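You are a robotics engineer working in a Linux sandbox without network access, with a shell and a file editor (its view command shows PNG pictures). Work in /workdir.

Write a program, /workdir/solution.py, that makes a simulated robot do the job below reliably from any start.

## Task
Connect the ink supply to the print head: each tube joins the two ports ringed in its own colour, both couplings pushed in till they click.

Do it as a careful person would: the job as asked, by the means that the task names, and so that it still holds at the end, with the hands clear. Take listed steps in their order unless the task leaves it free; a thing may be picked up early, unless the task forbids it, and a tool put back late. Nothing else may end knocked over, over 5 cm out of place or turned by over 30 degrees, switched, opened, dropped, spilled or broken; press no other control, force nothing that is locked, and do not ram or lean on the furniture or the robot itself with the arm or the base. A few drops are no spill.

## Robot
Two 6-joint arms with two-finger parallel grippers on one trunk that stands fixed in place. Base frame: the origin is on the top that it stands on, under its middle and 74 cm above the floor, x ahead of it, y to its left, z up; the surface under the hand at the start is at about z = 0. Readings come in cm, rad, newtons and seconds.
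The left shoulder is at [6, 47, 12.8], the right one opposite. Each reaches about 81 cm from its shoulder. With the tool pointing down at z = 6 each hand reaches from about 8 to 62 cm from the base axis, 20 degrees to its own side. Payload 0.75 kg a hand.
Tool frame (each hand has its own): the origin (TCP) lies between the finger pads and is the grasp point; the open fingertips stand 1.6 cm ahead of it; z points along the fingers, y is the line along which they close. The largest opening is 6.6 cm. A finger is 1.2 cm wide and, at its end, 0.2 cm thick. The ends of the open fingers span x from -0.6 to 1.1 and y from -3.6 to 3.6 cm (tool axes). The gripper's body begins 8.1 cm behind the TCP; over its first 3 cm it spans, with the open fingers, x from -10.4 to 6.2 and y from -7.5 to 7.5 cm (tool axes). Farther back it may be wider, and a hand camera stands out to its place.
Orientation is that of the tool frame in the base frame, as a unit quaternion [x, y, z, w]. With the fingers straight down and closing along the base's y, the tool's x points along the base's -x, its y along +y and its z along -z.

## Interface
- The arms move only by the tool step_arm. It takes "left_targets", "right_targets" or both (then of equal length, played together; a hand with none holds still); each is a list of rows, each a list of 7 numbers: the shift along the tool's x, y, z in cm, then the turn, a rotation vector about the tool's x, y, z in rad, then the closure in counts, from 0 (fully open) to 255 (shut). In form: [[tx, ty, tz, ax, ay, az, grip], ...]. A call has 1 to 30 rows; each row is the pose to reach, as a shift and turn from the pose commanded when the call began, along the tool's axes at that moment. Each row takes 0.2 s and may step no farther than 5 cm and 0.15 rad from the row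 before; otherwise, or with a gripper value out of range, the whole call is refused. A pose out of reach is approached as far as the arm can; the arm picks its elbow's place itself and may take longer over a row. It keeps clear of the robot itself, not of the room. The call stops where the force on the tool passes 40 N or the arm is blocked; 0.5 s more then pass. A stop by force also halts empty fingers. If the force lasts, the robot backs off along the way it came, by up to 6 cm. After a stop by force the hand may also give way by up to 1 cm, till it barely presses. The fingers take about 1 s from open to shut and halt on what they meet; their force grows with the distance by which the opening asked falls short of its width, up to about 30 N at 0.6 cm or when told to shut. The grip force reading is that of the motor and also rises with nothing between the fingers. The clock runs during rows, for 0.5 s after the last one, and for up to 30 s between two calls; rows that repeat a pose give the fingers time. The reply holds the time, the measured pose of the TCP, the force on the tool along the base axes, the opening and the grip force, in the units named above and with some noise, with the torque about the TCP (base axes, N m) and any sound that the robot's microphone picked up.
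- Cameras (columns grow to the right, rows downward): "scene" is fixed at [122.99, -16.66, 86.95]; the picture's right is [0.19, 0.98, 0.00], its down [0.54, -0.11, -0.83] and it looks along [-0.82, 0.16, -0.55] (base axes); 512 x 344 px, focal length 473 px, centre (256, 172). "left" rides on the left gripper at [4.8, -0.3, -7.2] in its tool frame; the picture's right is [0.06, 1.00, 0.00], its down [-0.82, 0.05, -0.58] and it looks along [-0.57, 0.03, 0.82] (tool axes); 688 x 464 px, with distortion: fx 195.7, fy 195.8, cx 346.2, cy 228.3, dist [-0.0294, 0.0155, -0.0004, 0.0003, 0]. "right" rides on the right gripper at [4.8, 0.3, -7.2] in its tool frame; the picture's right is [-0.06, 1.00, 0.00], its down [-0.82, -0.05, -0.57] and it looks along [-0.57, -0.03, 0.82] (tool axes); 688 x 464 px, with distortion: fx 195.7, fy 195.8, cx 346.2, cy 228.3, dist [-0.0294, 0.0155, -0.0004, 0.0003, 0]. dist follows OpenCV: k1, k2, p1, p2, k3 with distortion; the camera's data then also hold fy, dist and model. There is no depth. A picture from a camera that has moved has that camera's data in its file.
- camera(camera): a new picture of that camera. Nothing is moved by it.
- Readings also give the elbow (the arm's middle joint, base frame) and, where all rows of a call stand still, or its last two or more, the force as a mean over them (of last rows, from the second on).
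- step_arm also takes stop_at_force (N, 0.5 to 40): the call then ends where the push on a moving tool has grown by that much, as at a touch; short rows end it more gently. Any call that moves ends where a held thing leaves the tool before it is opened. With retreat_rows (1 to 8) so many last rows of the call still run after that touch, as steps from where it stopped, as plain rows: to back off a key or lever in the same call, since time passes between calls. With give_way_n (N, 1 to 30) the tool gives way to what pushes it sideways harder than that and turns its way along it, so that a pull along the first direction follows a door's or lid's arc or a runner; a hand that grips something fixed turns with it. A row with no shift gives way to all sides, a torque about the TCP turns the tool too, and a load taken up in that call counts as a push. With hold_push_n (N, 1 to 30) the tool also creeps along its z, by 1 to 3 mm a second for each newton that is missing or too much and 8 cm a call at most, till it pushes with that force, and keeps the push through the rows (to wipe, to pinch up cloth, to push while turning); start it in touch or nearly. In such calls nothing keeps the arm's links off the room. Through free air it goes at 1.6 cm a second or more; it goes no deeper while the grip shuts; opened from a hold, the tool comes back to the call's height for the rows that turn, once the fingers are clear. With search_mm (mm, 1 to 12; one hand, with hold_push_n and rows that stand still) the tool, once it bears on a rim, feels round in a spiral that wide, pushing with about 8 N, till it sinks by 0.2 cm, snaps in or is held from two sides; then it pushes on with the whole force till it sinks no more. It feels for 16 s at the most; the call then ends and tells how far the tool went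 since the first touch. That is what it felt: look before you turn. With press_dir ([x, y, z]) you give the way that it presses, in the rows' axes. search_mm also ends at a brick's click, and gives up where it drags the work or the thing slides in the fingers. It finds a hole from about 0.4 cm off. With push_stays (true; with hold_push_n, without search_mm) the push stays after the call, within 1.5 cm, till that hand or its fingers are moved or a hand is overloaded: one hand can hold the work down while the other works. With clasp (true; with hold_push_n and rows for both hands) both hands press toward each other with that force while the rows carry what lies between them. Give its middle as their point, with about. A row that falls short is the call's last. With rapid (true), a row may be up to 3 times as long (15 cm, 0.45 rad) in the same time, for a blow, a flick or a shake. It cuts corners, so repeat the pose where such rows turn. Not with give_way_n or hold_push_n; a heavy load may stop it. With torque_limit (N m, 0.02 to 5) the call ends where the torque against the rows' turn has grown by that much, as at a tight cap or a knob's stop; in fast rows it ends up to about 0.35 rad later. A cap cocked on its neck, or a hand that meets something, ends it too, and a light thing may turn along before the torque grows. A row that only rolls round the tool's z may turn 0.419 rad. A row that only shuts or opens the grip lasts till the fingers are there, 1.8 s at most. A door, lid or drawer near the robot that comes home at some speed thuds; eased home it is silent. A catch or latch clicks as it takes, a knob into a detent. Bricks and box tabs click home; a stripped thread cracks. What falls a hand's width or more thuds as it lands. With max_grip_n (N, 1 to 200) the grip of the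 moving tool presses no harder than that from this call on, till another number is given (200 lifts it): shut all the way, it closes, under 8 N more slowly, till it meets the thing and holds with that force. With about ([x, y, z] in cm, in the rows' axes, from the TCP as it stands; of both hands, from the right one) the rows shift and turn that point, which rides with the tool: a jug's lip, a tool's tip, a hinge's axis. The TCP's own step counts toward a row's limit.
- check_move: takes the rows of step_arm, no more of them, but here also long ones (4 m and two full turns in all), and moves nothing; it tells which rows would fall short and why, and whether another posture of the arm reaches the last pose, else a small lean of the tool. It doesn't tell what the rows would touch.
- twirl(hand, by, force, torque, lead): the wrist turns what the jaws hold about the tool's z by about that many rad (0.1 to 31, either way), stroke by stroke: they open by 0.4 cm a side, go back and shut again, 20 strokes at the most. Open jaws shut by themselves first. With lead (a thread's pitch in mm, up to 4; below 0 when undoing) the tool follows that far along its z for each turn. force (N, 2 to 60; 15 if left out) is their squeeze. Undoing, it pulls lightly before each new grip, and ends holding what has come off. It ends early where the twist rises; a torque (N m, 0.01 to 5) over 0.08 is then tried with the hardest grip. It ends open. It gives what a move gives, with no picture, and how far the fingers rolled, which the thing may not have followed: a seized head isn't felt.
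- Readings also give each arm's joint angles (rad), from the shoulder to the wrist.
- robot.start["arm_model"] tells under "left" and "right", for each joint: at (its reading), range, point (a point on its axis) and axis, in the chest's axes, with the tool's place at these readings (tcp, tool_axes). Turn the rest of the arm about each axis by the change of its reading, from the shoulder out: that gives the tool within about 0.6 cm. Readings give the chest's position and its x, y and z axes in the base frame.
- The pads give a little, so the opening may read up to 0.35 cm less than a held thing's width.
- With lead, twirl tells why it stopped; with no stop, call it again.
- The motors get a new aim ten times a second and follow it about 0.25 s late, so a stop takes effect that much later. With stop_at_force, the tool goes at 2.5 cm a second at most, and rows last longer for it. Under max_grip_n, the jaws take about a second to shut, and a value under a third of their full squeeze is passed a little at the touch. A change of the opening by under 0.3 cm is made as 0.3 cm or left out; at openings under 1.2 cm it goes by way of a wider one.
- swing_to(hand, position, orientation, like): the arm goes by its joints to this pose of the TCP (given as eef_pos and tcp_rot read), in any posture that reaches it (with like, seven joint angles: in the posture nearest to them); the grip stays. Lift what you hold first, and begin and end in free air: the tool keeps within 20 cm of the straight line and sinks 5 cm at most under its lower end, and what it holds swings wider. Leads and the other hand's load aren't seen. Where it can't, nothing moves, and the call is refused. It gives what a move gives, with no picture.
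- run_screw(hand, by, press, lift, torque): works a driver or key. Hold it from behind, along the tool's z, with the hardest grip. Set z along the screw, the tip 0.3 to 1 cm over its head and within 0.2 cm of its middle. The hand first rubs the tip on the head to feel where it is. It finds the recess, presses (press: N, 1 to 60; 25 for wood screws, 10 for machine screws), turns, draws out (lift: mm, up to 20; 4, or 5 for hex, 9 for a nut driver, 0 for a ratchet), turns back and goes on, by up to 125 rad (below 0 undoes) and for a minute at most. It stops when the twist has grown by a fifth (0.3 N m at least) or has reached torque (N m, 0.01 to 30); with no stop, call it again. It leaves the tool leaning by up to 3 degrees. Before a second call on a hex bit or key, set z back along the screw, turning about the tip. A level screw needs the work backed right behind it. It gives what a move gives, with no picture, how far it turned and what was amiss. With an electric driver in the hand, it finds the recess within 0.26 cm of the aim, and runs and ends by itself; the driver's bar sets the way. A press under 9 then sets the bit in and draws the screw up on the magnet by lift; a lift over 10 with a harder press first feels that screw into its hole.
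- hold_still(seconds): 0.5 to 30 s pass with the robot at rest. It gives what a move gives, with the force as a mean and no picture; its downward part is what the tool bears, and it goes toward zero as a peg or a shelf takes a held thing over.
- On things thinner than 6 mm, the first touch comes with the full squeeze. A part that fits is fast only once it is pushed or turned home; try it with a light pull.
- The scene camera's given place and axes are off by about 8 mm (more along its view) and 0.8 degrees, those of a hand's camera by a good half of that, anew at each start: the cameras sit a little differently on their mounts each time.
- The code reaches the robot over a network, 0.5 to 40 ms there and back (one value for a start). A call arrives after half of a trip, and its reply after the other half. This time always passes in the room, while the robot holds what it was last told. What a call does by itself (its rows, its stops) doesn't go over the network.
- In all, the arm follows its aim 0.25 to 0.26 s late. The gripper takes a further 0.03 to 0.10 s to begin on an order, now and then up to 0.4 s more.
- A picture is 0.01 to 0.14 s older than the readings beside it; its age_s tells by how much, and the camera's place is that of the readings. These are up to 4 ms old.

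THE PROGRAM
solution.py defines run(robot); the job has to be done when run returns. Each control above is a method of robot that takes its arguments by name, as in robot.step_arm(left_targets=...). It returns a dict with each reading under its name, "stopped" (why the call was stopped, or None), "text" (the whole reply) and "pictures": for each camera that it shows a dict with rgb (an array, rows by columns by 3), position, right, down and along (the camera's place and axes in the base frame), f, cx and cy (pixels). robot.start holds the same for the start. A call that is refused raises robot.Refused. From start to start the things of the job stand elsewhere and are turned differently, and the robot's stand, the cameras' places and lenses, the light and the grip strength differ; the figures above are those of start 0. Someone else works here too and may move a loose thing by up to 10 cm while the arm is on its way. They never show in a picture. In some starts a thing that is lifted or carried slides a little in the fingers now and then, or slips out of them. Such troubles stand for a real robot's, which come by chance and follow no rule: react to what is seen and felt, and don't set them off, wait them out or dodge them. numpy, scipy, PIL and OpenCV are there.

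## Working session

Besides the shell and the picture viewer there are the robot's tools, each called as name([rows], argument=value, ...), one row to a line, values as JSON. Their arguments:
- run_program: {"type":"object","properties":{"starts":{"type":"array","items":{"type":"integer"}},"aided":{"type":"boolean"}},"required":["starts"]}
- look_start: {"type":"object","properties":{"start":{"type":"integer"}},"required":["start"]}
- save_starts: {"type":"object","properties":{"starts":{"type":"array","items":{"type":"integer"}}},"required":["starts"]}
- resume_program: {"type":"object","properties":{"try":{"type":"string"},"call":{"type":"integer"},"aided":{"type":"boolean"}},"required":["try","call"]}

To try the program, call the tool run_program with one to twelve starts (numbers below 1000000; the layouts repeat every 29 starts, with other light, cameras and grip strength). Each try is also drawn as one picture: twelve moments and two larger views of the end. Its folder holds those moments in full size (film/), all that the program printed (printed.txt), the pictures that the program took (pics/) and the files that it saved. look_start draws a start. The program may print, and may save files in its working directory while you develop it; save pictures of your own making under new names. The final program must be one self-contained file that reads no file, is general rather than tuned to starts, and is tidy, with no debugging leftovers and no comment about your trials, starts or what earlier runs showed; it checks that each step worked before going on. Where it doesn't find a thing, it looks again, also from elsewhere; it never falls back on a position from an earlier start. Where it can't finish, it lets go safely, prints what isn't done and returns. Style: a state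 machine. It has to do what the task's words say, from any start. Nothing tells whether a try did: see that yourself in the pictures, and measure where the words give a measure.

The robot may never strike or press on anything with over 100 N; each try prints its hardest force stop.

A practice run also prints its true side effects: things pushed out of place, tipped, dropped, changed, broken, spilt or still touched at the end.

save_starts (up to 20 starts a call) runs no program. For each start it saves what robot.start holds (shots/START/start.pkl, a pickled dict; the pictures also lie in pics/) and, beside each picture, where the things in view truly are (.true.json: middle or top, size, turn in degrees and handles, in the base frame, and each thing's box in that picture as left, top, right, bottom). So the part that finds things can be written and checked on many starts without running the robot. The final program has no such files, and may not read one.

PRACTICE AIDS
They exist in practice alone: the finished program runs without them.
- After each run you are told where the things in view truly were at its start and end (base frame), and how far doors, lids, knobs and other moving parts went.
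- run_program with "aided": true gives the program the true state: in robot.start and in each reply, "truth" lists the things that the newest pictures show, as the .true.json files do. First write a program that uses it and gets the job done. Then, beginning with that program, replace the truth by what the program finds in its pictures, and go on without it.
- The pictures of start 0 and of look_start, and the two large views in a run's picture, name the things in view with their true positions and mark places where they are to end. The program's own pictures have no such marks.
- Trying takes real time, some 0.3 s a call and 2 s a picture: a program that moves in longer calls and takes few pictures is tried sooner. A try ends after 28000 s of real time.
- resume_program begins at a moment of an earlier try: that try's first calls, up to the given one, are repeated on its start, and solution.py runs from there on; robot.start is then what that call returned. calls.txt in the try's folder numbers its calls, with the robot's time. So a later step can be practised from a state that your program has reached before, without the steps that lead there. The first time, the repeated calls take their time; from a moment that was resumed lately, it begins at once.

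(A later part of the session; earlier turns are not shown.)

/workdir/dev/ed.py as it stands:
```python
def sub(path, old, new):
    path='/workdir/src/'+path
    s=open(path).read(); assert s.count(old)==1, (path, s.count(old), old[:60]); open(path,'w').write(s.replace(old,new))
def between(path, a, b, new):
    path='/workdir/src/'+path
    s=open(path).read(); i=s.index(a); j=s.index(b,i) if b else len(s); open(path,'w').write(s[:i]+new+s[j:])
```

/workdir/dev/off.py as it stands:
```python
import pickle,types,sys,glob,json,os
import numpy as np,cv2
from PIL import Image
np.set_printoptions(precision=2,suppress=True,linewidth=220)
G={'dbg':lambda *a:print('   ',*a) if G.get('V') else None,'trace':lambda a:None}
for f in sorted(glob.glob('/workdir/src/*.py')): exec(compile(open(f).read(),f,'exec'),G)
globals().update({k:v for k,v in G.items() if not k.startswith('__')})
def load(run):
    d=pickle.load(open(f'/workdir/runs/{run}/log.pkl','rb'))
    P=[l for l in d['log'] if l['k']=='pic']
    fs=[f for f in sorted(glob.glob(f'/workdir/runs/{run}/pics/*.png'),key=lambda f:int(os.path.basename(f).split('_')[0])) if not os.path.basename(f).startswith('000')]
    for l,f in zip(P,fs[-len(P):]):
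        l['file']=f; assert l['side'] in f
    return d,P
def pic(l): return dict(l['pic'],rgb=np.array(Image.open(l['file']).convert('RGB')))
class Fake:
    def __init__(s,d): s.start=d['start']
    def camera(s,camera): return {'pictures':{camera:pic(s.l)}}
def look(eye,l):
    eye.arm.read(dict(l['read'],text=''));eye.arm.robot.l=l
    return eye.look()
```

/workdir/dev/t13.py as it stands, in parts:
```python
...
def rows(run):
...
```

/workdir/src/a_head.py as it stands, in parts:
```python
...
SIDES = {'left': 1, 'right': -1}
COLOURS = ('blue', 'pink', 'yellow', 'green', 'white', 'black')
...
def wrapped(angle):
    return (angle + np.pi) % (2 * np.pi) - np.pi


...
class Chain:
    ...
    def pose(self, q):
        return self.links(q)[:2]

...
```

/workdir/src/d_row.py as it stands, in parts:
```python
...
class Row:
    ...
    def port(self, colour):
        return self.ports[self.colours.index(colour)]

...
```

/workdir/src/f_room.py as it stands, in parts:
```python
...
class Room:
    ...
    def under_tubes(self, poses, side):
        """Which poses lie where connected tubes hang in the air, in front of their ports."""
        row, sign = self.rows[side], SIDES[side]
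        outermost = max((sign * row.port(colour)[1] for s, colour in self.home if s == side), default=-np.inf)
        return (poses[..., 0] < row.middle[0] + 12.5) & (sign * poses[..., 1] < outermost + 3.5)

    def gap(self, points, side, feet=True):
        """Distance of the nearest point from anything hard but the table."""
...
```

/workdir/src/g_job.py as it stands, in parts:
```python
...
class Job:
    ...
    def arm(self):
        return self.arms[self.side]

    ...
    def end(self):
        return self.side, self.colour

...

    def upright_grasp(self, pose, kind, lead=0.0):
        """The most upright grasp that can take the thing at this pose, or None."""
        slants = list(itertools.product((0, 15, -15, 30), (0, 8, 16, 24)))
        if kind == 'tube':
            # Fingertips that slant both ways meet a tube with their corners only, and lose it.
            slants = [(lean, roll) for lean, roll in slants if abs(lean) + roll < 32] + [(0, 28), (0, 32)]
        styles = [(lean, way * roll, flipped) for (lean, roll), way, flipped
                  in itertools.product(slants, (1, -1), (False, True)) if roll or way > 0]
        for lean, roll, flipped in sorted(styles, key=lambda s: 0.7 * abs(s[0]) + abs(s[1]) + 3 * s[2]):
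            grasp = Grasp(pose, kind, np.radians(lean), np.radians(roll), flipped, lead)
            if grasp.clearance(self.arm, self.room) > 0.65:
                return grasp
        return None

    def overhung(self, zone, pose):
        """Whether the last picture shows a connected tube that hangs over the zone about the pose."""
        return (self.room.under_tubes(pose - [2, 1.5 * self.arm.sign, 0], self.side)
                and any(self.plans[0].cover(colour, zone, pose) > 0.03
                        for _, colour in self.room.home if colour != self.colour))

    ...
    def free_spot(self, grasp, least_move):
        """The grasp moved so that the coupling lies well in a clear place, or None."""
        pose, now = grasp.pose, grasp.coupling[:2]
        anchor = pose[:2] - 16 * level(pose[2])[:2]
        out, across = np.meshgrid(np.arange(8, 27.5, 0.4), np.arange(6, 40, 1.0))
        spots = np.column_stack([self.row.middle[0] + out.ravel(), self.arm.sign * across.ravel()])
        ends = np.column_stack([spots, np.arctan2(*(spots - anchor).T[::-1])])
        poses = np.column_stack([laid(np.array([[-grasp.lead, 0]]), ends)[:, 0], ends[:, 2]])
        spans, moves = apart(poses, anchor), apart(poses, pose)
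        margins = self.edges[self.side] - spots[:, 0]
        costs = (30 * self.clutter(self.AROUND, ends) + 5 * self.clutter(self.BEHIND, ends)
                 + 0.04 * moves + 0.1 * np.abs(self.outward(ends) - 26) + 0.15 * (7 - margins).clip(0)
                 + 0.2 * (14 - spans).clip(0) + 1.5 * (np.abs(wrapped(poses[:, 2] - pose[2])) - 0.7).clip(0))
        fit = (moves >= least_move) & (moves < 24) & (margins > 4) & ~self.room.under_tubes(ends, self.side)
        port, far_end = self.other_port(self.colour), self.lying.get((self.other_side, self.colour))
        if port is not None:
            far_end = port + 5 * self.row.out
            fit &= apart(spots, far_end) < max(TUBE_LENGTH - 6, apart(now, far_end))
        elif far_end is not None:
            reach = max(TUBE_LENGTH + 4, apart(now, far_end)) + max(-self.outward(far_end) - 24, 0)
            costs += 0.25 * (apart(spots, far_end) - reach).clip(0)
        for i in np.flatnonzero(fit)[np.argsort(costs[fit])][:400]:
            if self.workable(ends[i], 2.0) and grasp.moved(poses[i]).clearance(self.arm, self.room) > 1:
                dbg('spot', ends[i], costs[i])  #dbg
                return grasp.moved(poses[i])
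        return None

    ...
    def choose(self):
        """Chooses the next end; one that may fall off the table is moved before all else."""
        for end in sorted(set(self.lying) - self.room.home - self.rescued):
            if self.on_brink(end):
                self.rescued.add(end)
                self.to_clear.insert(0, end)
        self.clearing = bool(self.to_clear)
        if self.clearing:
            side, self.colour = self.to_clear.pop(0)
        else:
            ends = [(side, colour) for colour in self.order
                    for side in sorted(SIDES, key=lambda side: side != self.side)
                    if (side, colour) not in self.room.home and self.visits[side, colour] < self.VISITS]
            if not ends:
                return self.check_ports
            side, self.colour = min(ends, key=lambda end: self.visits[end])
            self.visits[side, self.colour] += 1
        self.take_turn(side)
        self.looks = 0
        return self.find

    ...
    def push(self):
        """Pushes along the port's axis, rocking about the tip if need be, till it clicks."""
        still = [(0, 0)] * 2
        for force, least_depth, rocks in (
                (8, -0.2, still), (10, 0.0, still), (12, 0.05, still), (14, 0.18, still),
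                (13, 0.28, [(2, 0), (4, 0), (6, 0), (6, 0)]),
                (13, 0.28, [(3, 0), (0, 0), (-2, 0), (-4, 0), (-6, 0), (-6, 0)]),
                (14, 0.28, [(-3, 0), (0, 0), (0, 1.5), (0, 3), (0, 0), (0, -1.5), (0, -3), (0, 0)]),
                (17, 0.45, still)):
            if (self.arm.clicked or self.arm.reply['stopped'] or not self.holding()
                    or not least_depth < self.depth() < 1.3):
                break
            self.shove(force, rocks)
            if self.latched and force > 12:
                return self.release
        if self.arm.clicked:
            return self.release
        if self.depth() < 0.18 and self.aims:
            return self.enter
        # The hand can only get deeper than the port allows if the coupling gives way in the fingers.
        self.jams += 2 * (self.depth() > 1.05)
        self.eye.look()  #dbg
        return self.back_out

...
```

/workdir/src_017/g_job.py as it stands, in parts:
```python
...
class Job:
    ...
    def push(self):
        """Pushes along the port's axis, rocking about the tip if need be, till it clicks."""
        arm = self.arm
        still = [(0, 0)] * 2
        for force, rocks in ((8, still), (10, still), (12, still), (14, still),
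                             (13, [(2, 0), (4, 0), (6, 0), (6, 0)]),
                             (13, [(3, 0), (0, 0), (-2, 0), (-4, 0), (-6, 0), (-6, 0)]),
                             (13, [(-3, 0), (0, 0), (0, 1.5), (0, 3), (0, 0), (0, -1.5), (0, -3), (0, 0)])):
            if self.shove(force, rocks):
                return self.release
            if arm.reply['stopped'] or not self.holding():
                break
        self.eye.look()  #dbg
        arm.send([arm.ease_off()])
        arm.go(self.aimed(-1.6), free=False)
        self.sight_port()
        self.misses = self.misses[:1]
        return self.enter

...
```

```bash
cd /workdir && for r in runs/02[0-6]_* runs/030_* runs/01[5-9]_*; do grep -h " shove" $r/notes.txt | awk -v r=$r '{print r, $0}' ; done > /tmp/shoves.txt; grep -c . /tmp/shoves.txt; grep "shove 17" /tmp/shoves.txt | cut -c6-260; echo; awk '{f=$5; n[f]++; if ($0 ~ /SNAP/) s[f]++} END{for (f in n) print f, n[f], s[f]}' /tmp/shoves.txt | sort -n
```

```text
4721
022_start2 [285 382] shove 17 0.64 [-0.05  0.11] [ 0.28 -0.99 -0.04] [-0.4, -1.9, -0.5]  stopped in row 3 (left hand): the arm was blocked; the comma T [17.7, 5.5, 4.5] 75 [19.7  5.5  5. ]
023_start2007 [552 771] shove 17 1.00 [0.07 0.41] [ 0.23 -0.11 -1.08] [26.0, 8.9, -9.9]   
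023_start2007 [570 793] shove 17 0.60 [0.04 0.35] [ 0.48 -0.3  -1.18] [27.6, 6.2, -11.2]   
023_start2029 [767 1009] shove 17 0.62 [0.05 0.21] [ 0.25 -0.74 -0.63] [-3.9, -5.9, -3.5]  stopped in row 3 (right hand): the arm was blocked (hand on  
026_start3028 [343 449] shove 17 1.26 [-0.09  0.47] [ 0.52 -0.17 -0.51] [24.8, 5.0, -11.2]   
030_start3018 [851 1125] shove 17 0.73 [-0.14  1.28] [ 0.87 -0.4  -0.22] [26.3, 8.7, -13.2]   
030_start3018 [868 1145] shove 17 0.62 [-0.16  0.44] [ 0.81 -0.54 -0.26] [23.4, 5.1, -13.8]   
030_start3018 [884 1163] shove 17 0.47 [-0.14  0.25] [ 0.73 -0.51 -0.03] [31.0, 12.7, -15.9]   
030_start3029 [448 587] shove 17 1.25 [-0.17  1.47] [ 0.7  -0.17 -0.66] [26.2, 7.4, -13.1]   
030_start3033 [455 609] shove 17 1.29 [-0.05  1.22] [ 0.52 -0.29 -0.33] [23.2, 5.6, -12.4]   
030_start3033 [673 897] shove 17 0.34 [0.11 0.95] [ 0.21 -0.48 -0.57] [-2.0, -2.8, -1.8]  stopped in row 3 (right hand): the arm was blocked (hand on  
030_start3033 [796 1060] shove 17 0.76 [0.12 0.86] [-0.04 -0.53 -0.52] [-1.9, -3.5, -1.9]  stopped in row 3 (right hand): the arm was blocked; the comm 
030_start3033 [925 1230] shove 17 1.05 [0.01 1.39] [ 0.26 -0.56 -0.03] [-1.4, 2.8, -2.2]  stopped in row 3 (left hand): the force on the tool passed i 
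019_start1010 [512 684] shove 17 1.38 [-0.18  2.31] [ 0.67 -0.86 -0.11] [27.4, 10.4, -13.6]   T [17.3, -14.6, 6.3] 27 [ 18.2 -14.7   8.2]
019_start1010 [532 707] shove 17 0.58 [0.05 0.85] [ 0.62 -0.8  -0.13] [25.5, 7.1, -13.1]   T [17.3, -14.4, 4.6] 26 [ 18.2 -14.4   6.5]
019_start1015 [326 427] shove 17 0.96 [-0.04  0.53] [ 0.09 -0.77 -0.06] [4.8, -8.2, 0.7]  stopped in row 3 (left hand): the arm was blocked; the comma T [17.7, 5.5, 4.6] 73 [19.7  5.6  5.1]
019_start1015 [428 554] shove 17 1.49 [-0.29  1.3 ] [-0.46  0.49 -0.04] [0.0, 0.8, -0.3]  stopped in row 3 (right hand): the held thing left the tool; T [21.0, -25.3, 1.0] 72 [ 22.  -23.6   1.7]

-10 1 
-8 4 
-7 1 
-6.50 6 
-6 9 
-4 228 
-3 204 
4 2 
6 1570 1
7 3 
8 797 1
10 792 1
12 771 566
13 106 33
14 210 94
17 17 
```

```bash
cd /workdir && awk -F'[][ ]' '$2>=641 && $2<=700' runs/030_start3033/notes.txt | cut -c1-230
```

```text
[641 851] STATE find right green
[645 855] found [ 39.65 -24.32   4.84]
[645 855] STATE pick right green
[647 860] close [ 39.74 -24.08   4.84] [0.09 0.23 0.  ] 0.03
[649 863] touch [-0.09 -0.06 -0.07] stopped in row 9 (right hand): the force on the tool changed by as muc [3.1, 3.9, 0.6]
[651 865] took -0.12 1.26 32.90 [-0.25 -0.14 -0.01]
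[652 865] edge -0.70 1.25
[652 865] held [-0.46 -0.    0.78] [ 0.82 -0.    0.58] 
[653 867] STATE carry right green
[656 872] edge -0.02 1.88
[656 872] sight [-0.03 -0.05 -0.16] -0.02 -1.73 [-0.21 -0.28] 1.26 
[656 872] STATE enter right green
[657 873] near -0.70 [ 0.06 -0.37] [ -3.27 -12.38   5.3    7.79  -4.54 -12.1    1.92  11.4    6.67   3.99   3.59   1.33]
[658 874] near -0.54 [ 0.02 -0.15] [ -2.62 -15.3    7.28   7.79  -4.54 -12.1    1.92  11.45   6.67   3.99   3.59   1.33]
[659 876] near -0.22 [-0.1  -0.05] [ -2.3  -14.68   5.66   7.79  -3.66 -12.1    1.92  11.44   6.67   3.99   3.59   1.33]
[661 878] shove 6 -0.08 [0.09 0.17] [ 0.35 -0.17 -0.45] [10.5, 7.8, -6.1]   
[662 880] round 0.15 0.06 [0.12 0.18] 
[663 882] shove 6 0.07 [0.13 0.2 ] [-0.03 -0.19 -0.93] [9.7, 5.7, -5.8]   
[664 884] round 0.30 0.08 [0.14 0.1 ] 
[665 885] shove 6 0.15 [0.16 0.4 ] [ 0.13 -0.31 -0.4 ] [4.8, 0.4, -6.2]   
[665 885] STATE push right green
[666 886] shove 8 0.16 [0.16 0.41] [-0.04 -0.31 -0.59] [13.6, 7.5, -6.4]   
[667 887] shove 10 0.16 [0.18 0.41] [ 0.04 -0.31 -0.73] [17.0, 8.3, -7.4]   
[668 888] shove 12 0.18 [0.18 0.43] [ 0.04 -0.32 -0.73] [16.2, 4.5, -6.9]   
[669 890] shove 14 0.25 [0.21 0.57] [-0.36 -0.23 -0.87] [19.6, 3.3, -7.0]   
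[670 891] shove 13 0.39 [0.15 0.86] [ 0.31  4.36 -0.03] [14.3, -1.6, -5.8]   
[671 893] shove 13 0.36 [0.2  0.84] [-0.17 -5.51 -0.08] [25.9, 17.6, -5.1]   
[672 896] shove 14 0.38 [0.14 0.97] [ 0.47 -0.58 -0.52] [15.4, -0.1, -10.1]   
[673 897] shove 17 0.34 [0.11 0.95] [ 0.21 -0.48 -0.57] [-2.0, -2.8, -1.8]  stopped in row 3 (right hand): the arm was blocked (hand on  
[674 897] STATE back_out right green
[677 899] edge -0.22 1.44
[677 899] sight [-0.03 -0.   -0.13] -0.22 -1.80 [0.04 0.41] 1.26 
[677 899] STATE enter right green
[678 900] near -0.69 [0.26 0.45] [ -2.38 -11.89   6.3    3.98  -2.83  -8.11   1.93  11.54   6.63   3.99   3.62   1.26]
[679 901] near -0.43 [0.12 0.16] [ -2.25 -11.89   5.82   3.98  -1.81  -4.97   1.93  11.54   6.62   3.99   3.6    1.42]
[680 902] near -0.19 [-0.01 -0.01] [ -2.35 -11.89   5.01   3.36  -1.81  -4.24   1.93  11.54   6.61   4.03   3.6    1.45]
[682 905] shove 6 -0.05 [-0.08  0.08] [-0.01 -0.12 -0.04] [10.7, 5.2, -8.2]   
[683 907] round 0.15 -0.06 [-0.08  0.1 ] 
[684 908] shove 6 -0.06 [-0.11  0.13] [ 0.1  -0.12 -0.08] [9.5, 3.8, -6.2]   
[685 910] round 0.30 -0.04 [-0.3  0.1] 
[686 912] shove 6 -0.04 [-0.32  0.12] [ 0.06  0.05 -0.18] [17.1, 12.5, -5.1]   
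[686 912] STATE enter right green
[688 914] near -0.76 [-0.16  0.17] [ -0.95 -10.19   4.31   2.03  -2.4   -1.31   1.87  11.59   6.57   4.1    3.58   1.53]
[689 915] near -0.36 [0.01 0.35] [-1.39 -9.93  4.26  1.98 -2.61 -2.26  1.85 11.59  6.57  4.1   3.59  1.52]
[691 917] shove 6 -0.01 [0.15 0.24] [ 0.27  0.02 -0.28] [10.3, 3.2, -5.1]   
[692 920] round 0.15 -0.07 [-0.12  0.31] 
[693 921] shove 6 -0.07 [-0.14  0.33] [-0.1  -0.13 -0.27] [11.1, 4.6, -7.3]   
[694 923] round 0.30 0.13 [0.07 0.82] 
[695 924] shove 6 0.15 [0.08 0.85] [ 0.45 -0.26 -0.49] [8.1, 1.6, -8.1]   
[695 924] STATE push right green
[696 926] shove 8 0.15 [0.08 0.88] [ 0.23 -0.27 -0.41] [11.3, 4.4, -7.1]   
[697 927] shove 10 0.17 [0.1 0.9] [ 0.19 -0.27 -0.52] [17.7, 9.9, -8.6]   
[698 928] shove 12 0.17 [0.11 0.9 ] [ 0.19 -0.38 -0.52] [21.7, 11.8, -8.3]   
[699 929] shove 14 0.18 [0.12 0.91] [ 0.19 -0.38 -0.52] [18.2, 2.6, -8.4]   
[700 929] STATE back_out right green
```

```bash
cd /workdir && cat dev/pp.py; grep -n "camera" runs/030_start3033/calls.txt | awk '{print $1,$2,$3,$4,$5}' | awk -F'[: ]' '$1>=360 && $1<=830' | head -70
```

```text
import sys; sys.path.insert(0,'/workdir/dev')
from off import *
# pp.py run cols scale n1 n2 ...  : pictures at or just before these calls
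run=sys.argv[1]; cols=int(sys.argv[2]); sc=float(sys.argv[3]); d,P=load(run); T=[]
for n in sys.argv[4:]:
    l=[l for l in P if l['n']<=int(n)][-1]; im=pic(l)['rgb'][:380,60:628]
    im=np.ascontiguousarray(cv2.resize(im,None,fx=sc,fy=sc,interpolation=cv2.INTER_AREA))
    cv2.putText(im,'%d t%.0f %s'%(l['n'],l['read']['time'],np.round(l['read'][l['side']+'_eef_pos'])),(3,14),0,0.45,(255,0,0),1); T.append(im)
while len(T)%cols: T.append(T[0]*0)
Image.fromarray(np.vstack([np.hstack(T[i:i+cols]) for i in range(0,len(T),cols)])).save('/workdir/v/m.png')
366:366 491.4 s camera 
368:368 493.3 s camera 
370:370 499.4 s camera 
375:375 504.9 s camera 
379:379 513.2 s camera 
389:389 523.6 s camera 
392:392 525.8 s camera 
401:401 535.0 s camera 
404:404 537.2 s camera 
420:420 558.4 s camera 
430:430 575.7 s camera 
432:432 577.5 s camera 
434:434 581.2 s camera 
439:439 586.7 s camera 
443:443 592.7 s camera 
456:456 608.9 s camera 
466:466 622.3 s camera 
468:468 624.2 s camera 
470:470 627.0 s camera 
475:475 632.6 s camera 
479:479 637.6 s camera 
493:493 653.6 s camera 
495:495 655.6 s camera 
497:497 659.8 s camera 
502:502 665.4 s camera 
506:506 671.9 s camera 
519:519 687.2 s camera 
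521:521 689.2 s camera 
523:523 691.1 s camera 
525:525 692.8 s camera 
527:527 697.2 s camera 
529:529 699.7 s camera 
531:531 703.7 s camera 
533:533 705.4 s camera 
535:535 707.3 s camera 
537:537 709.0 s camera 
539:539 713.2 s camera 
541:541 715.7 s camera 
543:543 717.9 s camera 
545:545 720.3 s camera 
547:547 721.9 s camera 
549:549 726.0 s camera 
551:551 727.8 s camera 
553:553 729.8 s camera 
555:555 731.4 s camera 
557:557 735.6 s camera 
559:559 741.9 s camera 
561:561 744.4 s camera 
573:573 762.6 s camera 
575:575 764.3 s camera 
577:577 766.2 s camera 
579:579 767.9 s camera 
581:581 771.6 s camera 
583:583 775.4 s camera 
585:585 777.3 s camera 
587:587 779.2 s camera 
589:589 780.9 s camera 
591:591 784.6 s camera 
593:593 788.5 s camera 
595:595 790.3 s camera 
597:597 792.2 s camera 
599:599 793.9 s camera 
601:601 796.4 s camera 
603:603 798.1 s camera 
605:605 802.9 s camera 
607:607 807.1 s camera 
609:609 808.9 s camera 
611:611 810.8 s camera 
613:613 812.5 s camera 
615:615 816.2 s camera 
```

```bash
cd /workdir && python3 dev/pp.py 030_start3033 3 0.85 375 379 392 420 443 456 652 656 677
```

```text
(no output)
```

View /workdir/v/m.png

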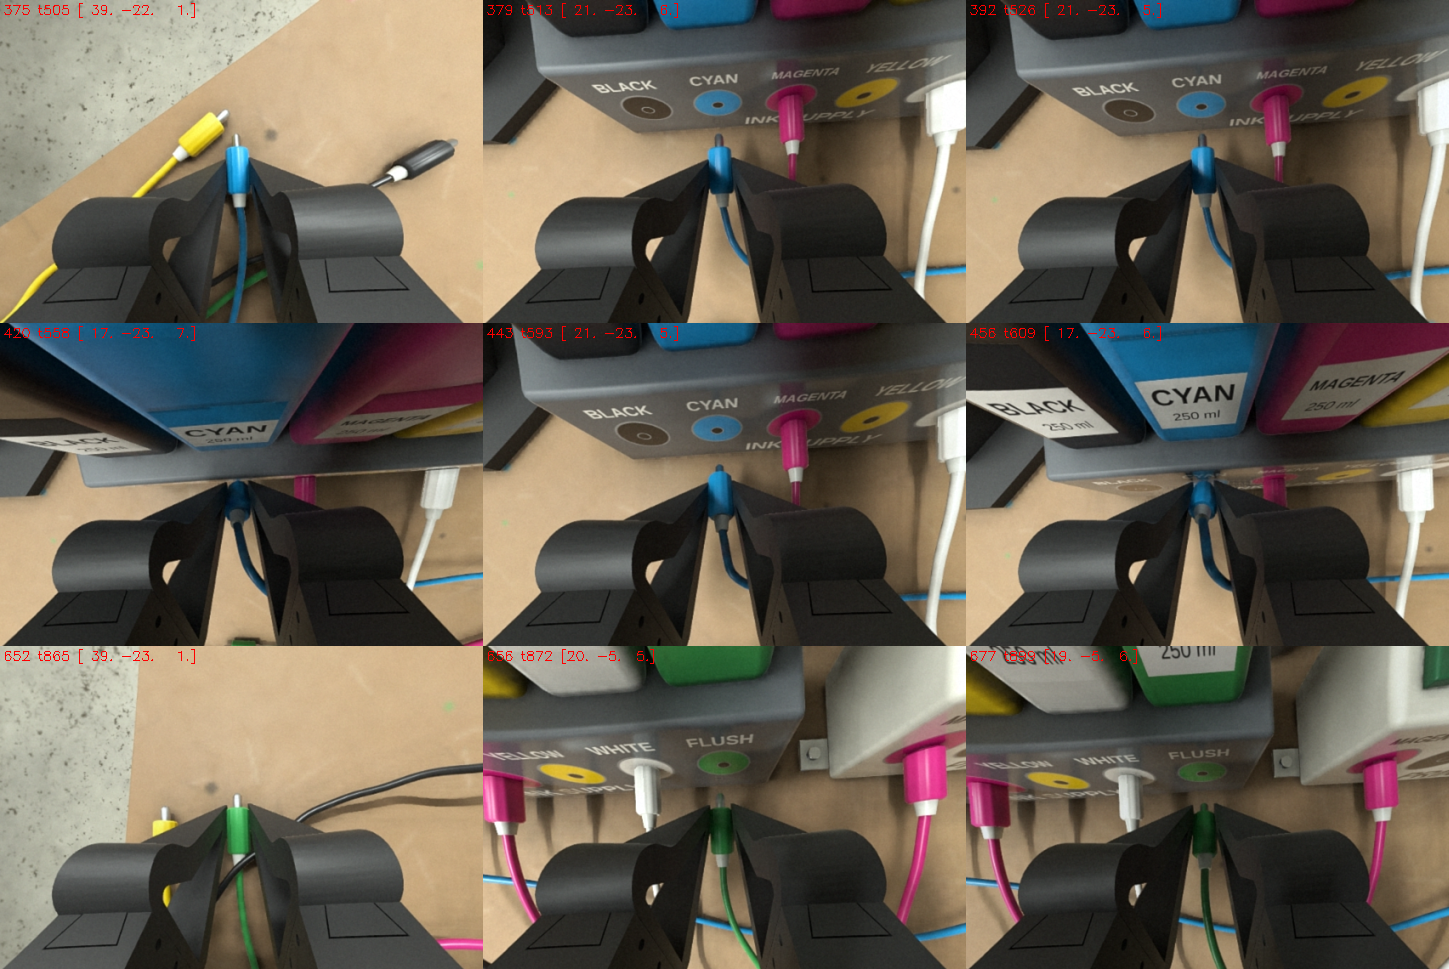

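```bash
cd /workdir && python3 - <<'E'
import sys; sys.path.insert(0,'dev')
from ed import *
sub('g_job.py', """(0, -1.5), (0, -3), (0, 0)]),
                (17, 0.45, still)):""", """(0, -1.5), (0, -3), (0, 0)])):""")
E
grep -n -A14 "def push" src/g_job.py; python3 dev/notes.py 030_start3018 0 640 | cut -c1-260
```

```text
648:    def push(self):
649-        """Pushes along the port's axis, rocking about the tip if need be, till it clicks."""
650-        still = [(0, 0)] * 2
651-        for force, least_depth, rocks in (
652-                (8, -0.2, still), (10, 0.0, still), (12, 0.05, still), (14, 0.18, still),
653-                (13, 0.28, [(2, 0), (4, 0), (6, 0), (6, 0)]),
654-                (13, 0.28, [(3, 0), (0, 0), (-2, 0), (-4, 0), (-6, 0), (-6, 0)]),
655-                (14, 0.28, [(-3, 0), (0, 0), (0, 1.5), (0, 3), (0, 0), (0, -1.5), (0, -3), (0, 0)])):
656-            if (self.arm.clicked or self.arm.reply['stopped'] or not self.holding()
657-                    or not least_depth < self.depth() < 1.3):
658-                break
659-            self.shove(force, rocks)
660-            if self.latched and force > 12:
661-                return self.release
662-        if self.arm.clicked:
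===== 030_start3018
[62 82] R-yellow 47,-12,h289 >shift to 39,-27,h-95/0.7 took(-0.04,1.26)
[77 105] R-yellow 38,-28,h265
[81 111] R-yellow 38,-28,h265
[85 115] R-white 24,-16,h256 >shift to 25,-27,h-96/0.4 took(-0.02,1.26)
[100 133] R-white 25,-27,h264
[104 139] R-blue 21,-25,h276 >shift [0 -16]  to 34,-26,h-50/0.6 took(-0.04,1.26)
[119 159] R-blue 34,-26,h305
[124 168] L-white 25,25,h93
[128 172] L-blue 23,24,h91 >shift c0.30 [0 8]  to 28,25,h74/0.2 took(0.06,1.26)
[143 192] L-blue 28,25,h74
[147 199] L-pink 17,17,h112 >shift >tug at 20,11,h117 to 30,21,h84/0.8 took(0.14,0.00)
[160 214] L-pink 17,16,h113 >shift >tug at 21,9,h117 to 30,21,h91/0.8 took(-0.12,0.29)
[176 236] L-pink 27,22,h112
[180 242] L-blue 28,25,h76 >pick >defer
[186 250] L-pink 27,22,h112 >pick c0.24 >shift c0.21 to 30,21,h99/0.6 took(-0.09,1.22)
[203 274] L-pink 30,22,h87 >pick took(-0.10,1.26) sight | 14:0.90* OK
[231 314] R-pink 32,-33,h289 >pick took(-0.22,1.26) sight | 12:0.93* OK
[257 348] R-blue 34,-25,h278 >pick took(-0.19,1.26) sight | 6:-0.02 o0.21 12:0.94* OK
[286 386] L-blue 28,21,h97 >pick c0.04 took(0.33,1.26) >shift c0.25 to 24,18,h115/0.9 took(0.06,1.26)
[309 417] L-blue 24,18,h114 >pick took(0.06,1.26) sight | 12:0.99* OK
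[334 448] L-white 25,27,h103 >pick took(0.05,1.22) sight | 6:0.04 o0.11 6:0.13 o0.14 12:0.83* OK
[364 489] R-white 25,-23,h246 >pick >tug at 30,-14,h225
[372 499] R-white 25,-23,h246 >pick >tug at 35,-4,h261 c0.25 haul 30,4,h261 took(0.04,0.29)
[390 523] R-white 24,-19,h211 >pick c0.13 >tug at 30,-12,h234 c0.03
[402 538] R-white 24,-19,h210 >pick c0.11 >tug at 36,-2,h270 c0.28 haul 31,4,h261 took(0.41,0.25)
[424 568] R-white 26,-16,h225 >pick c0.30 took(0.26,1.26) sight | 6:-0.13 o-0.11 6:-0.10 o-0.08 6:-0.08 8:-0.06 10:-0.00 12:0.24 14:0.69 >back_out >lost
[458 609] R-white 20,-9,h174 >pick took(-0.31,1.26) sight | 13:0.94*
```

```bash
cd /workdir && python3 dev/pp.py 030_start3018 3 0.85 232 261 368 394 428 430 435 439 462
```

```text
(no output)
```

View /workdir/v/m.png

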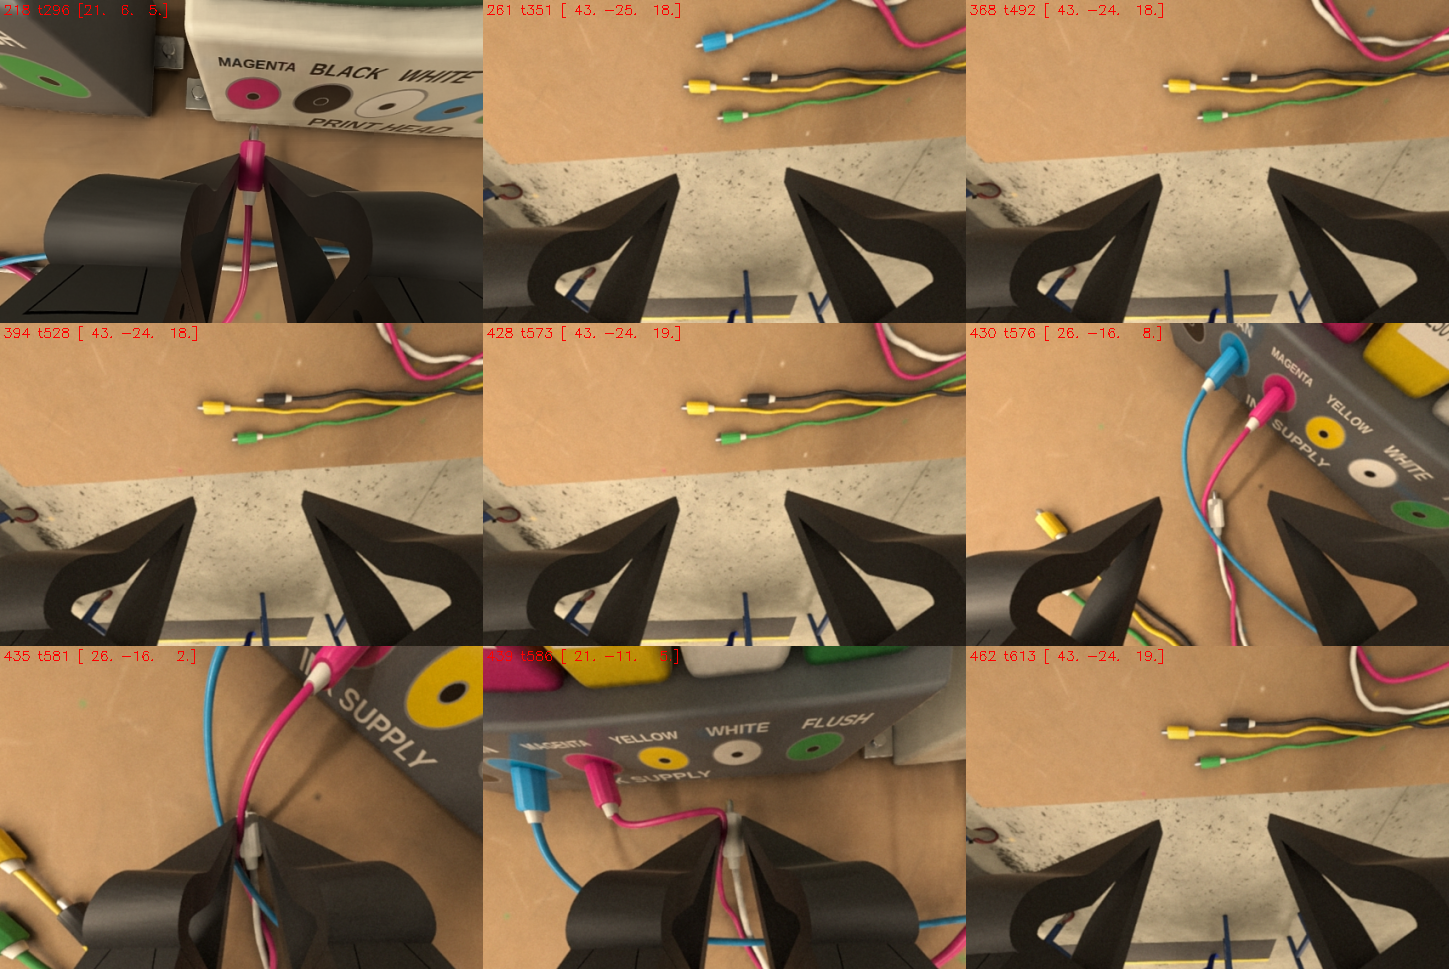

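```bash
cd /workdir && cat src/f_room.py | sed -n 1,75p; for r in $(ls runs | grep -E '^(024|026|030)_'); do python3 dev/notes.py $r | grep -E "pick.*>tug|shift.*>tug" | awk -v r=$r '{gsub(/\[/,""); if ($2+0>250) print r, $0}' | cut -c1-130; done
```

```text
# ---------------------------------------------------------------- keeping clear

def mirrored(points):
    points = np.array(points, float)
    return np.vstack([points, points * [1, -1, 1]])


def finger_ends(opening):
    return mirrored([[-0.6, opening / 2 + 0.1, 1.6], [0.85, opening / 2 + 0.1, 1.6]])


def hand_hull(opening):
    """Points on the outside of the fingers and of the gripper's body, in the tool frame."""
    fingers = [[side * (0.7 + 1.9 * t), opening / 2 + 0.25 + 2.5 * t, 1.6 - 6.3 * t]
               for side in (-1, 1) for t in np.linspace(0, 1, 5)]
    rail = [[x, y, z] for x in (-2.5, 2.5) for y in (0, 2.5, 5, 7.5) for z in (-8, -10.3)]
    mounts = [[6.2, 1.2, -8.1], [6.2, 1.2, -9.6], [-7, 2.5, -12], [-11.4, 0, -10.3],
              [-11.4, 2.5, -10.3], [-12.6, 2.5, -12.8], [-9, 2.5, -14.6]]
    wrist = [[x, 4, z] for x in (-4, 4) for z in (-16, -23)]
    return mirrored(fingers), mirrored(rail + mounts + wrist)


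class Room:
    """The boxes, the arms' feet and the couplings that are home."""

    FOOT_RADIUS = 12.0
    BOX_HEIGHT, TALL_HEIGHT, SET_BACK = 7.6, 20.0, 0.8

    def __init__(self, arms):
        self.feet = [arm.chain.points[0, :2] for arm in arms]
        self.rows = {}
        self.home = set()

    def hides(self, points, eye):
        hidden = np.zeros(points.shape[:-1], bool)
        for row in self.rows.values():
            hidden |= row.hides(points, eye)
        for foot in self.feet:
            hidden |= apart(points, foot) < self.FOOT_RADIUS + 0.5
        return hidden

    def under_tubes(self, poses, side):
        """Which poses lie where connected tubes hang in the air, in front of their ports."""
        row, sign = self.rows[side], SIDES[side]
        outermost = max((sign * row.port(colour)[1] for s, colour in self.home if s == side), default=-np.inf)
        return (poses[..., 0] < row.middle[0] + 12.5) & (sign * poses[..., 1] < outermost + 3.5)

    def gap(self, points, side, feet=True):
        """Distance of the nearest point from anything hard but the table."""
        gaps = []
        for owner, row in self.rows.items():
            out, along, _ = row.local(points).T
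            doubt = 0.0 if owner == side else 1.2
            beyond = np.abs(along + 1.5 * SIDES[owner]) - row.half_length - 1.5
            for depth, top in ((0, self.BOX_HEIGHT), (self.SET_BACK, self.TALL_HEIGHT)):
                clear = np.column_stack([out + depth, beyond, points[:, 2] - top])
                gaps.append(np.linalg.norm(clear.clip(0), axis=1) + clear.max(1).clip(max=0) - doubt)
            for colour in (colour for s, colour in self.home if s == owner):
                nearest = row.port(colour) + np.outer(out.clip(0, 4.0), row.out)
                gaps.append(np.linalg.norm(points - nearest, axis=1) - BODY_RADIUS - doubt)
        for foot in self.feet * feet:
            radius = np.where(points[:, 2] < 4, self.FOOT_RADIUS, 8.0)
            gaps.append(apart(points, foot) - radius)
        return float(np.min(gaps, initial=50))

    def clearance(self, arm, q, opening):
        place, tool, joints, _ = arm.chain.links(q + arm.offset)
        fingers, body = (place + points @ tool.T for points in hand_hull(opening))
        forearm = joints[2] + np.outer(np.linspace(0, 1, 6), joints[4] - joints[2])
        return min(self.gap(np.vstack([fingers, body]), arm.side),
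                   self.gap(forearm, arm.side, feet=False) - 3.5, body[:, 2].min() - 0.5,
                   arm.sign * body[:, 1].min() + 32 if arm.sign > 0 else 32 - body[:, 1].max())

024_start2009 436 586] R-black 27,-21,h247 >pick >tug at 29,-17,h252 to 34,-21,h-90/0.2 took(-0.03,0.27)
026_start3016 266 353] R-blue 24,-26,h257 >pick c0.11 >shift >tug at 25,-22,h252 c0.24 to 24,-19,h-117/2.2 took(-0.01,0.27)
026_start3017 194 255] L-pink 17,20,h101 >shift >tug at 18,15,h108
026_start3017 200 263] L-pink 17,20,h101 >shift >tug at 20,9,h108 to 37,26,h69/0.6 took(-0.11,0.28)
026_start3017 246 324] R-blue 17,-22,h245 >shift >tug at 19,-19,h243 to 28,-24,h-84/0.7 took(-0.46,0.31)
026_start3017 299 393] R-white 24,-22,h238 >pick >tug at 29,-13,h243 c0.16 to 27,-27,h-108/0.2 took(-0.04,0.25)
026_start3021 252 323] R-green 29,-27,h250 >pick c0.09 >shift >tug at 32,-20,h261 c0.06 to 38,-27,h-80/0.2 took(0.00,0.26)
026_start3021 371 482] R-black 31,-28,h254 >pick >tug at 32,-24,h252 to 37,-27,h-89/0.2 took(0.00,0.24)
026_start3028 212 279] L-blue 31,20,h104 >pick c0.41 >shift c0.42 >tug at 32,14,h99 c0.38 to 25,20,h114/0.6 took(-0.04,0.27)
026_start3031 184 252] R-pink 18,-22,h270 >shift >tug {NO WAY 36.89 -8. 19.] None} {NO WAY 44.39 -8. 19.] None}
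026_start3031 387 533] R-pink 21,-22,h229 >shift >tug {NO WAY 36.89 -8. 19.] None} {NO WAY 44.39 -8. 19.] None} at 24,-19,h234 to 
026_start3032 253 330] R-blue 30,-24,h272 >pick c0.34 >shift c0.41 >tug at 30,-16,h270 c0.06
026_start3036 352 478] L-white 32,26,h37 >shift >tug at 29,24,h36
026_start3036 360 490] L-white 32,26,h37 >shift >tug at 28,24,h36 to 41,16,h3/4.1 took(-0.00,0.26)
026_start3036 378 522] L-white 42,16,h344 >pick c0.19 >shift >tug at 36,18,h0 to 38,29,h26/0.9 took(0.14,0.26)
030_start3018 364 489] R-white 25,-23,h246 >pick >tug at 30,-14,h225
030_start3018 372 499] R-white 25,-23,h246 >pick >tug at 35,-4,h261 c0.25 haul 30,4,h261 took(0.04,0.29)
030_start3018 390 523] R-white 24,-19,h211 >pick c0.13 >tug at 30,-12,h234 c0.03
030_start3018 402 538] R-white 24,-19,h210 >pick c0.11 >tug at 36,-2,h270 c0.28 haul 31,4,h261 took(0.41,0.25)
030_start3018 611 805] R-black 30,-28,h252 >pick >tug at 32,-24,h252 to 25,-28,h-121/0.3 took(-0.02,0.25)
030_start3018 629 830] R-black 24,-28,h240 >pick >tug at 27,-25,h243 to 31,-28,h-98/0.3 took(-0.05,0.25)
030_start3018 749 982] R-pink 18,-16,h174 >shift >tug at 22,-19,h108 to 33,-17,h71/1.3 took(-0.24,0.25)
030_start3018 765 1004] R-pink 27,-16,h142 >pick >tug at 35,-15,h252 to 33,-27,h-103/0.2 took(-0.01,0.11)
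030_start3018 783 1031] R-pink 30,-23,h155 >pick >tug at 34,-22,h288 to 30,-27,h-89/0.2 took(-0.01,0.00)
030_start3018 802 1058] R-pink 30,-23,h159 >pick >tug at 33,-26,h99 to 40,-25,h76/0.4 took(-0.04,0.22)
030_start3018 936 1223] R-blue 22,-27,h222 >shift c0.06 15 0]  >tug at 25,-24,h234 c0.23
030_start3018 944 1232] R-blue 22,-27,h222 >shift c0.04 15 0]  >tug at 29,-10,h270 c0.19
030_start3018 952 1243] R-blue 22,-27,h223 >shift >tug at 27,9,h297
030_start3018 962 1257] R-blue 22,-27,h223 >shift c0.09 15 0]  >tug at 25,-24,h234 c0.21
030_start3024 193 262] R-blue 30,-21,h276 >pick c0.44 >shift c0.45 >tug at 30,-2,h270 haul 28,6,h279 took(-0.03,0.25)
030_start3033 529 700] L-black 37,15,h91 >pick c0.05 >shift >tug at 25,7,h63 c0.38 c0.23
030_start3033 547 722] L-black 37,15,h92 >pick c0.06 >shift >tug at 25,5,h54 c0.26 c0.24 haul 38,-1,h90 took(0.50,0.33)
030_start3033 571 758] L-black 39,5,h102 >shift >tug
030_start3033 591 785] L-black 39,5,h280 >pick >tug
```

```bash
cd /workdir && for x in "024_start2009 black" "026_start3017 white" "026_start3021 black" "030_start3018 black" "026_start3016 blue"; do set -- $x; echo == $x; python3 dev/notes.py $1 | grep -E "[LR]-$2" | cut -c1-150; done
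```

```text
== 024_start2009 black
[118 165] L-black 39,19,h80 >shift c0.11 to 39,31,h86/0.4 took(-0.04,1.26)
[133 184] L-black 38,31,h87
[409 550] L-black 39,30,h88 >pick took(0.12,1.26) sight | 12:0.84* OK
[436 586] R-black 27,-21,h247 >pick >tug at 29,-17,h252 to 34,-21,h-90/0.2 took(-0.03,0.27)
[454 609] R-black 33,-21,h268 >pick took(-0.21,1.26) sight | 6:0.05 o0.08 6:0.07 o0.17 12:0.74* OK
== 026_start3017 white
[83 108] R-white 24,-21,h238
[175 231] L-white 19,27,h131 >shift [15 24]  to 28,29,h95/0.7 took(0.01,1.24)
[190 250] L-white 28,29,h107
[293 386] R-white 24,-22,h238 >pick
[299 393] R-white 24,-22,h238 >pick >tug at 29,-13,h243 c0.16 to 27,-27,h-108/0.2 took(-0.04,0.25)
[317 416] R-white 26,-28,h251 >pick took(-0.28,1.24) sight | 6:-0.11 o0.11 12:0.84* OK
[346 456] L-white 30,27,h89 >pick >defer
[429 562] L-white 30,27,h109 >pick took(-0.12,1.27) sight | 12:0.90* OK
== 026_start3021 black
[325 420] L-black 40,14,h86 >pick c0.24 >shift c0.19 to 32,25,h100/0.5 took(0.30,1.25)
[342 443] L-black 32,25,h102 >pick took(-0.09,1.25) sight | 6:0.06 o0.15 12:0.83* OK
[371 482] R-black 31,-28,h254 >pick >tug at 32,-24,h252 to 37,-27,h-89/0.2 took(0.00,0.24)
[389 506] R-black 37,-27,h264 >pick took(-0.13,1.25) sight | 6:-0.05 o0.17 14:0.92* OK
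== 030_start3018 black
[542 714] L-black 39,32,h84 >pick took(-0.21,1.26) sight | 6:-0.16 o0.10 12:0.81* OK
[571 753] R-black 37,-26,h289 >pick c0.23 >shift c0.19 to 34,-27,h-83/0.1 took(-0.17,1.26)
[588 775] R-black 34,-27,h270 >pick took(0.20,1.26) >shift to 31,-27,h-104/0.1 took(-0.11,1.26)
[611 805] R-black 30,-28,h252 >pick >tug at 32,-24,h252 to 25,-28,h-121/0.3 took(-0.02,0.25)
[629 830] R-black 24,-28,h240 >pick >tug at 27,-25,h243 to 31,-28,h-98/0.3 took(-0.05,0.25)
[647 854] R-black 31,-29,h258 >pick took(-0.19,1.26) sight | 6:0.13 o0.15 6:0.14 o0.15 14:0.83* OK
== 026_start3016 blue
[186 249] L-blue 18,19,h139 >shift >tug at 21,16,h144 to 34,27,h86/1.0 took(-0.10,0.27)
[202 269] L-blue 34,27,h88
[206 275] L-blue 34,27,h87 >pick took(-0.03,1.25) sight | 12:0.91* OK
[233 310] R-blue 27,-26,h270 >pick c0.11 >shift c0.15 to 24,-25,h-100/0.2 took(0.38,1.21)
[250 331] R-blue 24,-26,h256 >pick c0.28 >shift c0.30 to 29,-25,h-87/0.3 took(0.64,0.97) DROPPED
[266 353] R-blue 24,-26,h257 >pick c0.11 >shift >tug at 25,-22,h252 c0.24 to 24,-19,h-117/2.2 took(-0.01,0.27)
[284 379] R-blue 24,-20,h242 >pick took(-0.08,1.29) sight | 12:1.01* OK
```

```bash
cd /workdir && cp -r src src_030 && python3 - <<'E'
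import sys; sys.path.insert(0,'dev')
from ed import *
between('f_room.py', "    def under_tubes(", "    def gap(", '''    def under_tubes(self, poses, side, margin=0.0):
        """Which poses lie where connected tubes hang in the air, in front of their ports."""
        row, sign = self.rows[side], SIDES[side]
        outermost = max((sign * row.port(colour)[1] for s, colour in self.home if s == side), default=-np.inf)
        return (poses[..., 0] - margin < row.middle[0] + 12.5) & (sign * poses[..., 1] - margin < outermost + 3.5)

''')
sub('g_job.py', "self.room.under_tubes(pose - [2, 1.5 * self.arm.sign, 0], self.side)", "self.room.under_tubes(pose, self.side, 1.8)")
sub('g_job.py', """                 + 0.2 * (14 - spans).clip(0) + 1.5 * (np.abs(wrapped(poses[:, 2] - pose[2])) - 0.7).clip(0))
""", """                 + 0.2 * (14 - spans).clip(0) + 1.5 * (np.abs(wrapped(poses[:, 2] - pose[2])) - 0.7).clip(0)
                 + 0.7 * self.room.under_tubes(ends, self.side, 2.5))
""")
sub('g_job.py', """    def upright_grasp(""", """    def near_hanging_tubes(self, end):
        \"\"\"Whether a small drag on its tube would draw this end under the connected ones.\"\"\"
        return end in self.lying and self.room.under_tubes(self.lying[end], end[0], 5.0)

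    def upright_grasp(""")
sub('g_job.py', """            ends = [(side, colour) for colour in self.order
                    for side in sorted(SIDES, key=lambda side: side != self.side)
                    if (side, colour) not in self.room.home and self.visits[side, colour] < self.VISITS]
            if not ends:
                return self.check_ports
            side, self.colour = min(ends, key=lambda end: self.visits[end])
""", """            ends = [end for end in itertools.product(SIDES, COLOURS)
                    if end not in self.room.home and self.visits[end] < self.VISITS]
            if not ends:
                return self.check_ports
            side, self.colour = min(ends, key=lambda end: (self.visits[end], self.order.index(end[1]),
                                                           not self.near_hanging_tubes(end), end[0] != self.side))
""")
E
grep -n -A8 "def under_tubes" src/f_room.py; awk 'length>110 && !/#dbg$/ {print FILENAME": "FNR": "length}' src/*.py
```

```text
44:    def under_tubes(self, poses, side, margin=0.0):
45-        """Which poses lie where connected tubes hang in the air, in front of their ports."""
46-        row, sign = self.rows[side], SIDES[side]
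47-        outermost = max((sign * row.port(colour)[1] for s, colour in self.home if s == side), default=-np.inf)
48-        return (poses[..., 0] - margin < row.middle[0] + 12.5) & (sign * poses[..., 1] - margin < outermost + 3.5)
49-
50-    def gap(self, points, side, feet=True):
51-        """Distance of the nearest point from anything hard but the table."""
52-        gaps = []
src/f_room.py: 48: 114
src/g_job.py: 496: 114
```

```bash
cd /workdir && python3 - <<'E'
import sys; sys.path.insert(0,'dev')
from ed import *
sub('f_room.py', """        return (poses[..., 0] - margin < row.middle[0] + 12.5) & (sign * poses[..., 1] - margin < outermost + 3.5)
""", """        return np.maximum(poses[..., 0] - row.middle[0] - 12.5, sign * poses[..., 1] - outermost - 3.5) < margin
""")
sub('f_room.py', """        return np.maximum(poses[..., 0] - row.middle[0] - 12.5, sign * poses[..., 1] - outermost - 3.5) < margin
""", """        beyond = np.maximum(poses[..., 0] - row.middle[0] - 12.5, sign * poses[..., 1] - outermost - 3.5)
        return beyond < margin
""")
sub('g_job.py', """            side, self.colour = min(ends, key=lambda end: (self.visits[end], self.order.index(end[1]),
                                                           not self.near_hanging_tubes(end), end[0] != self.side))
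""", """            side, self.colour = min(ends, key=self.rank)
""")
sub('g_job.py', """    def near_hanging_tubes(self, end):
        \"\"\"Whether a small drag on its tube would draw this end under the connected ones.\"\"\"
        return end in self.lying and self.room.under_tubes(self.lying[end], end[0], 5.0)
""", """    def rank(self, end):
        \"\"\"Of a tube's two ends, one that a drag may draw under the connected tubes goes first.\"\"\"
        side, colour = end
        exposed = end in self.lying and self.room.under_tubes(self.lying[end], side, 5.0)
        return self.visits[end], self.order.index(colour), not exposed, side != self.side
""")
E
./build.sh dev 2600
```

```text
1767 solution.py
```

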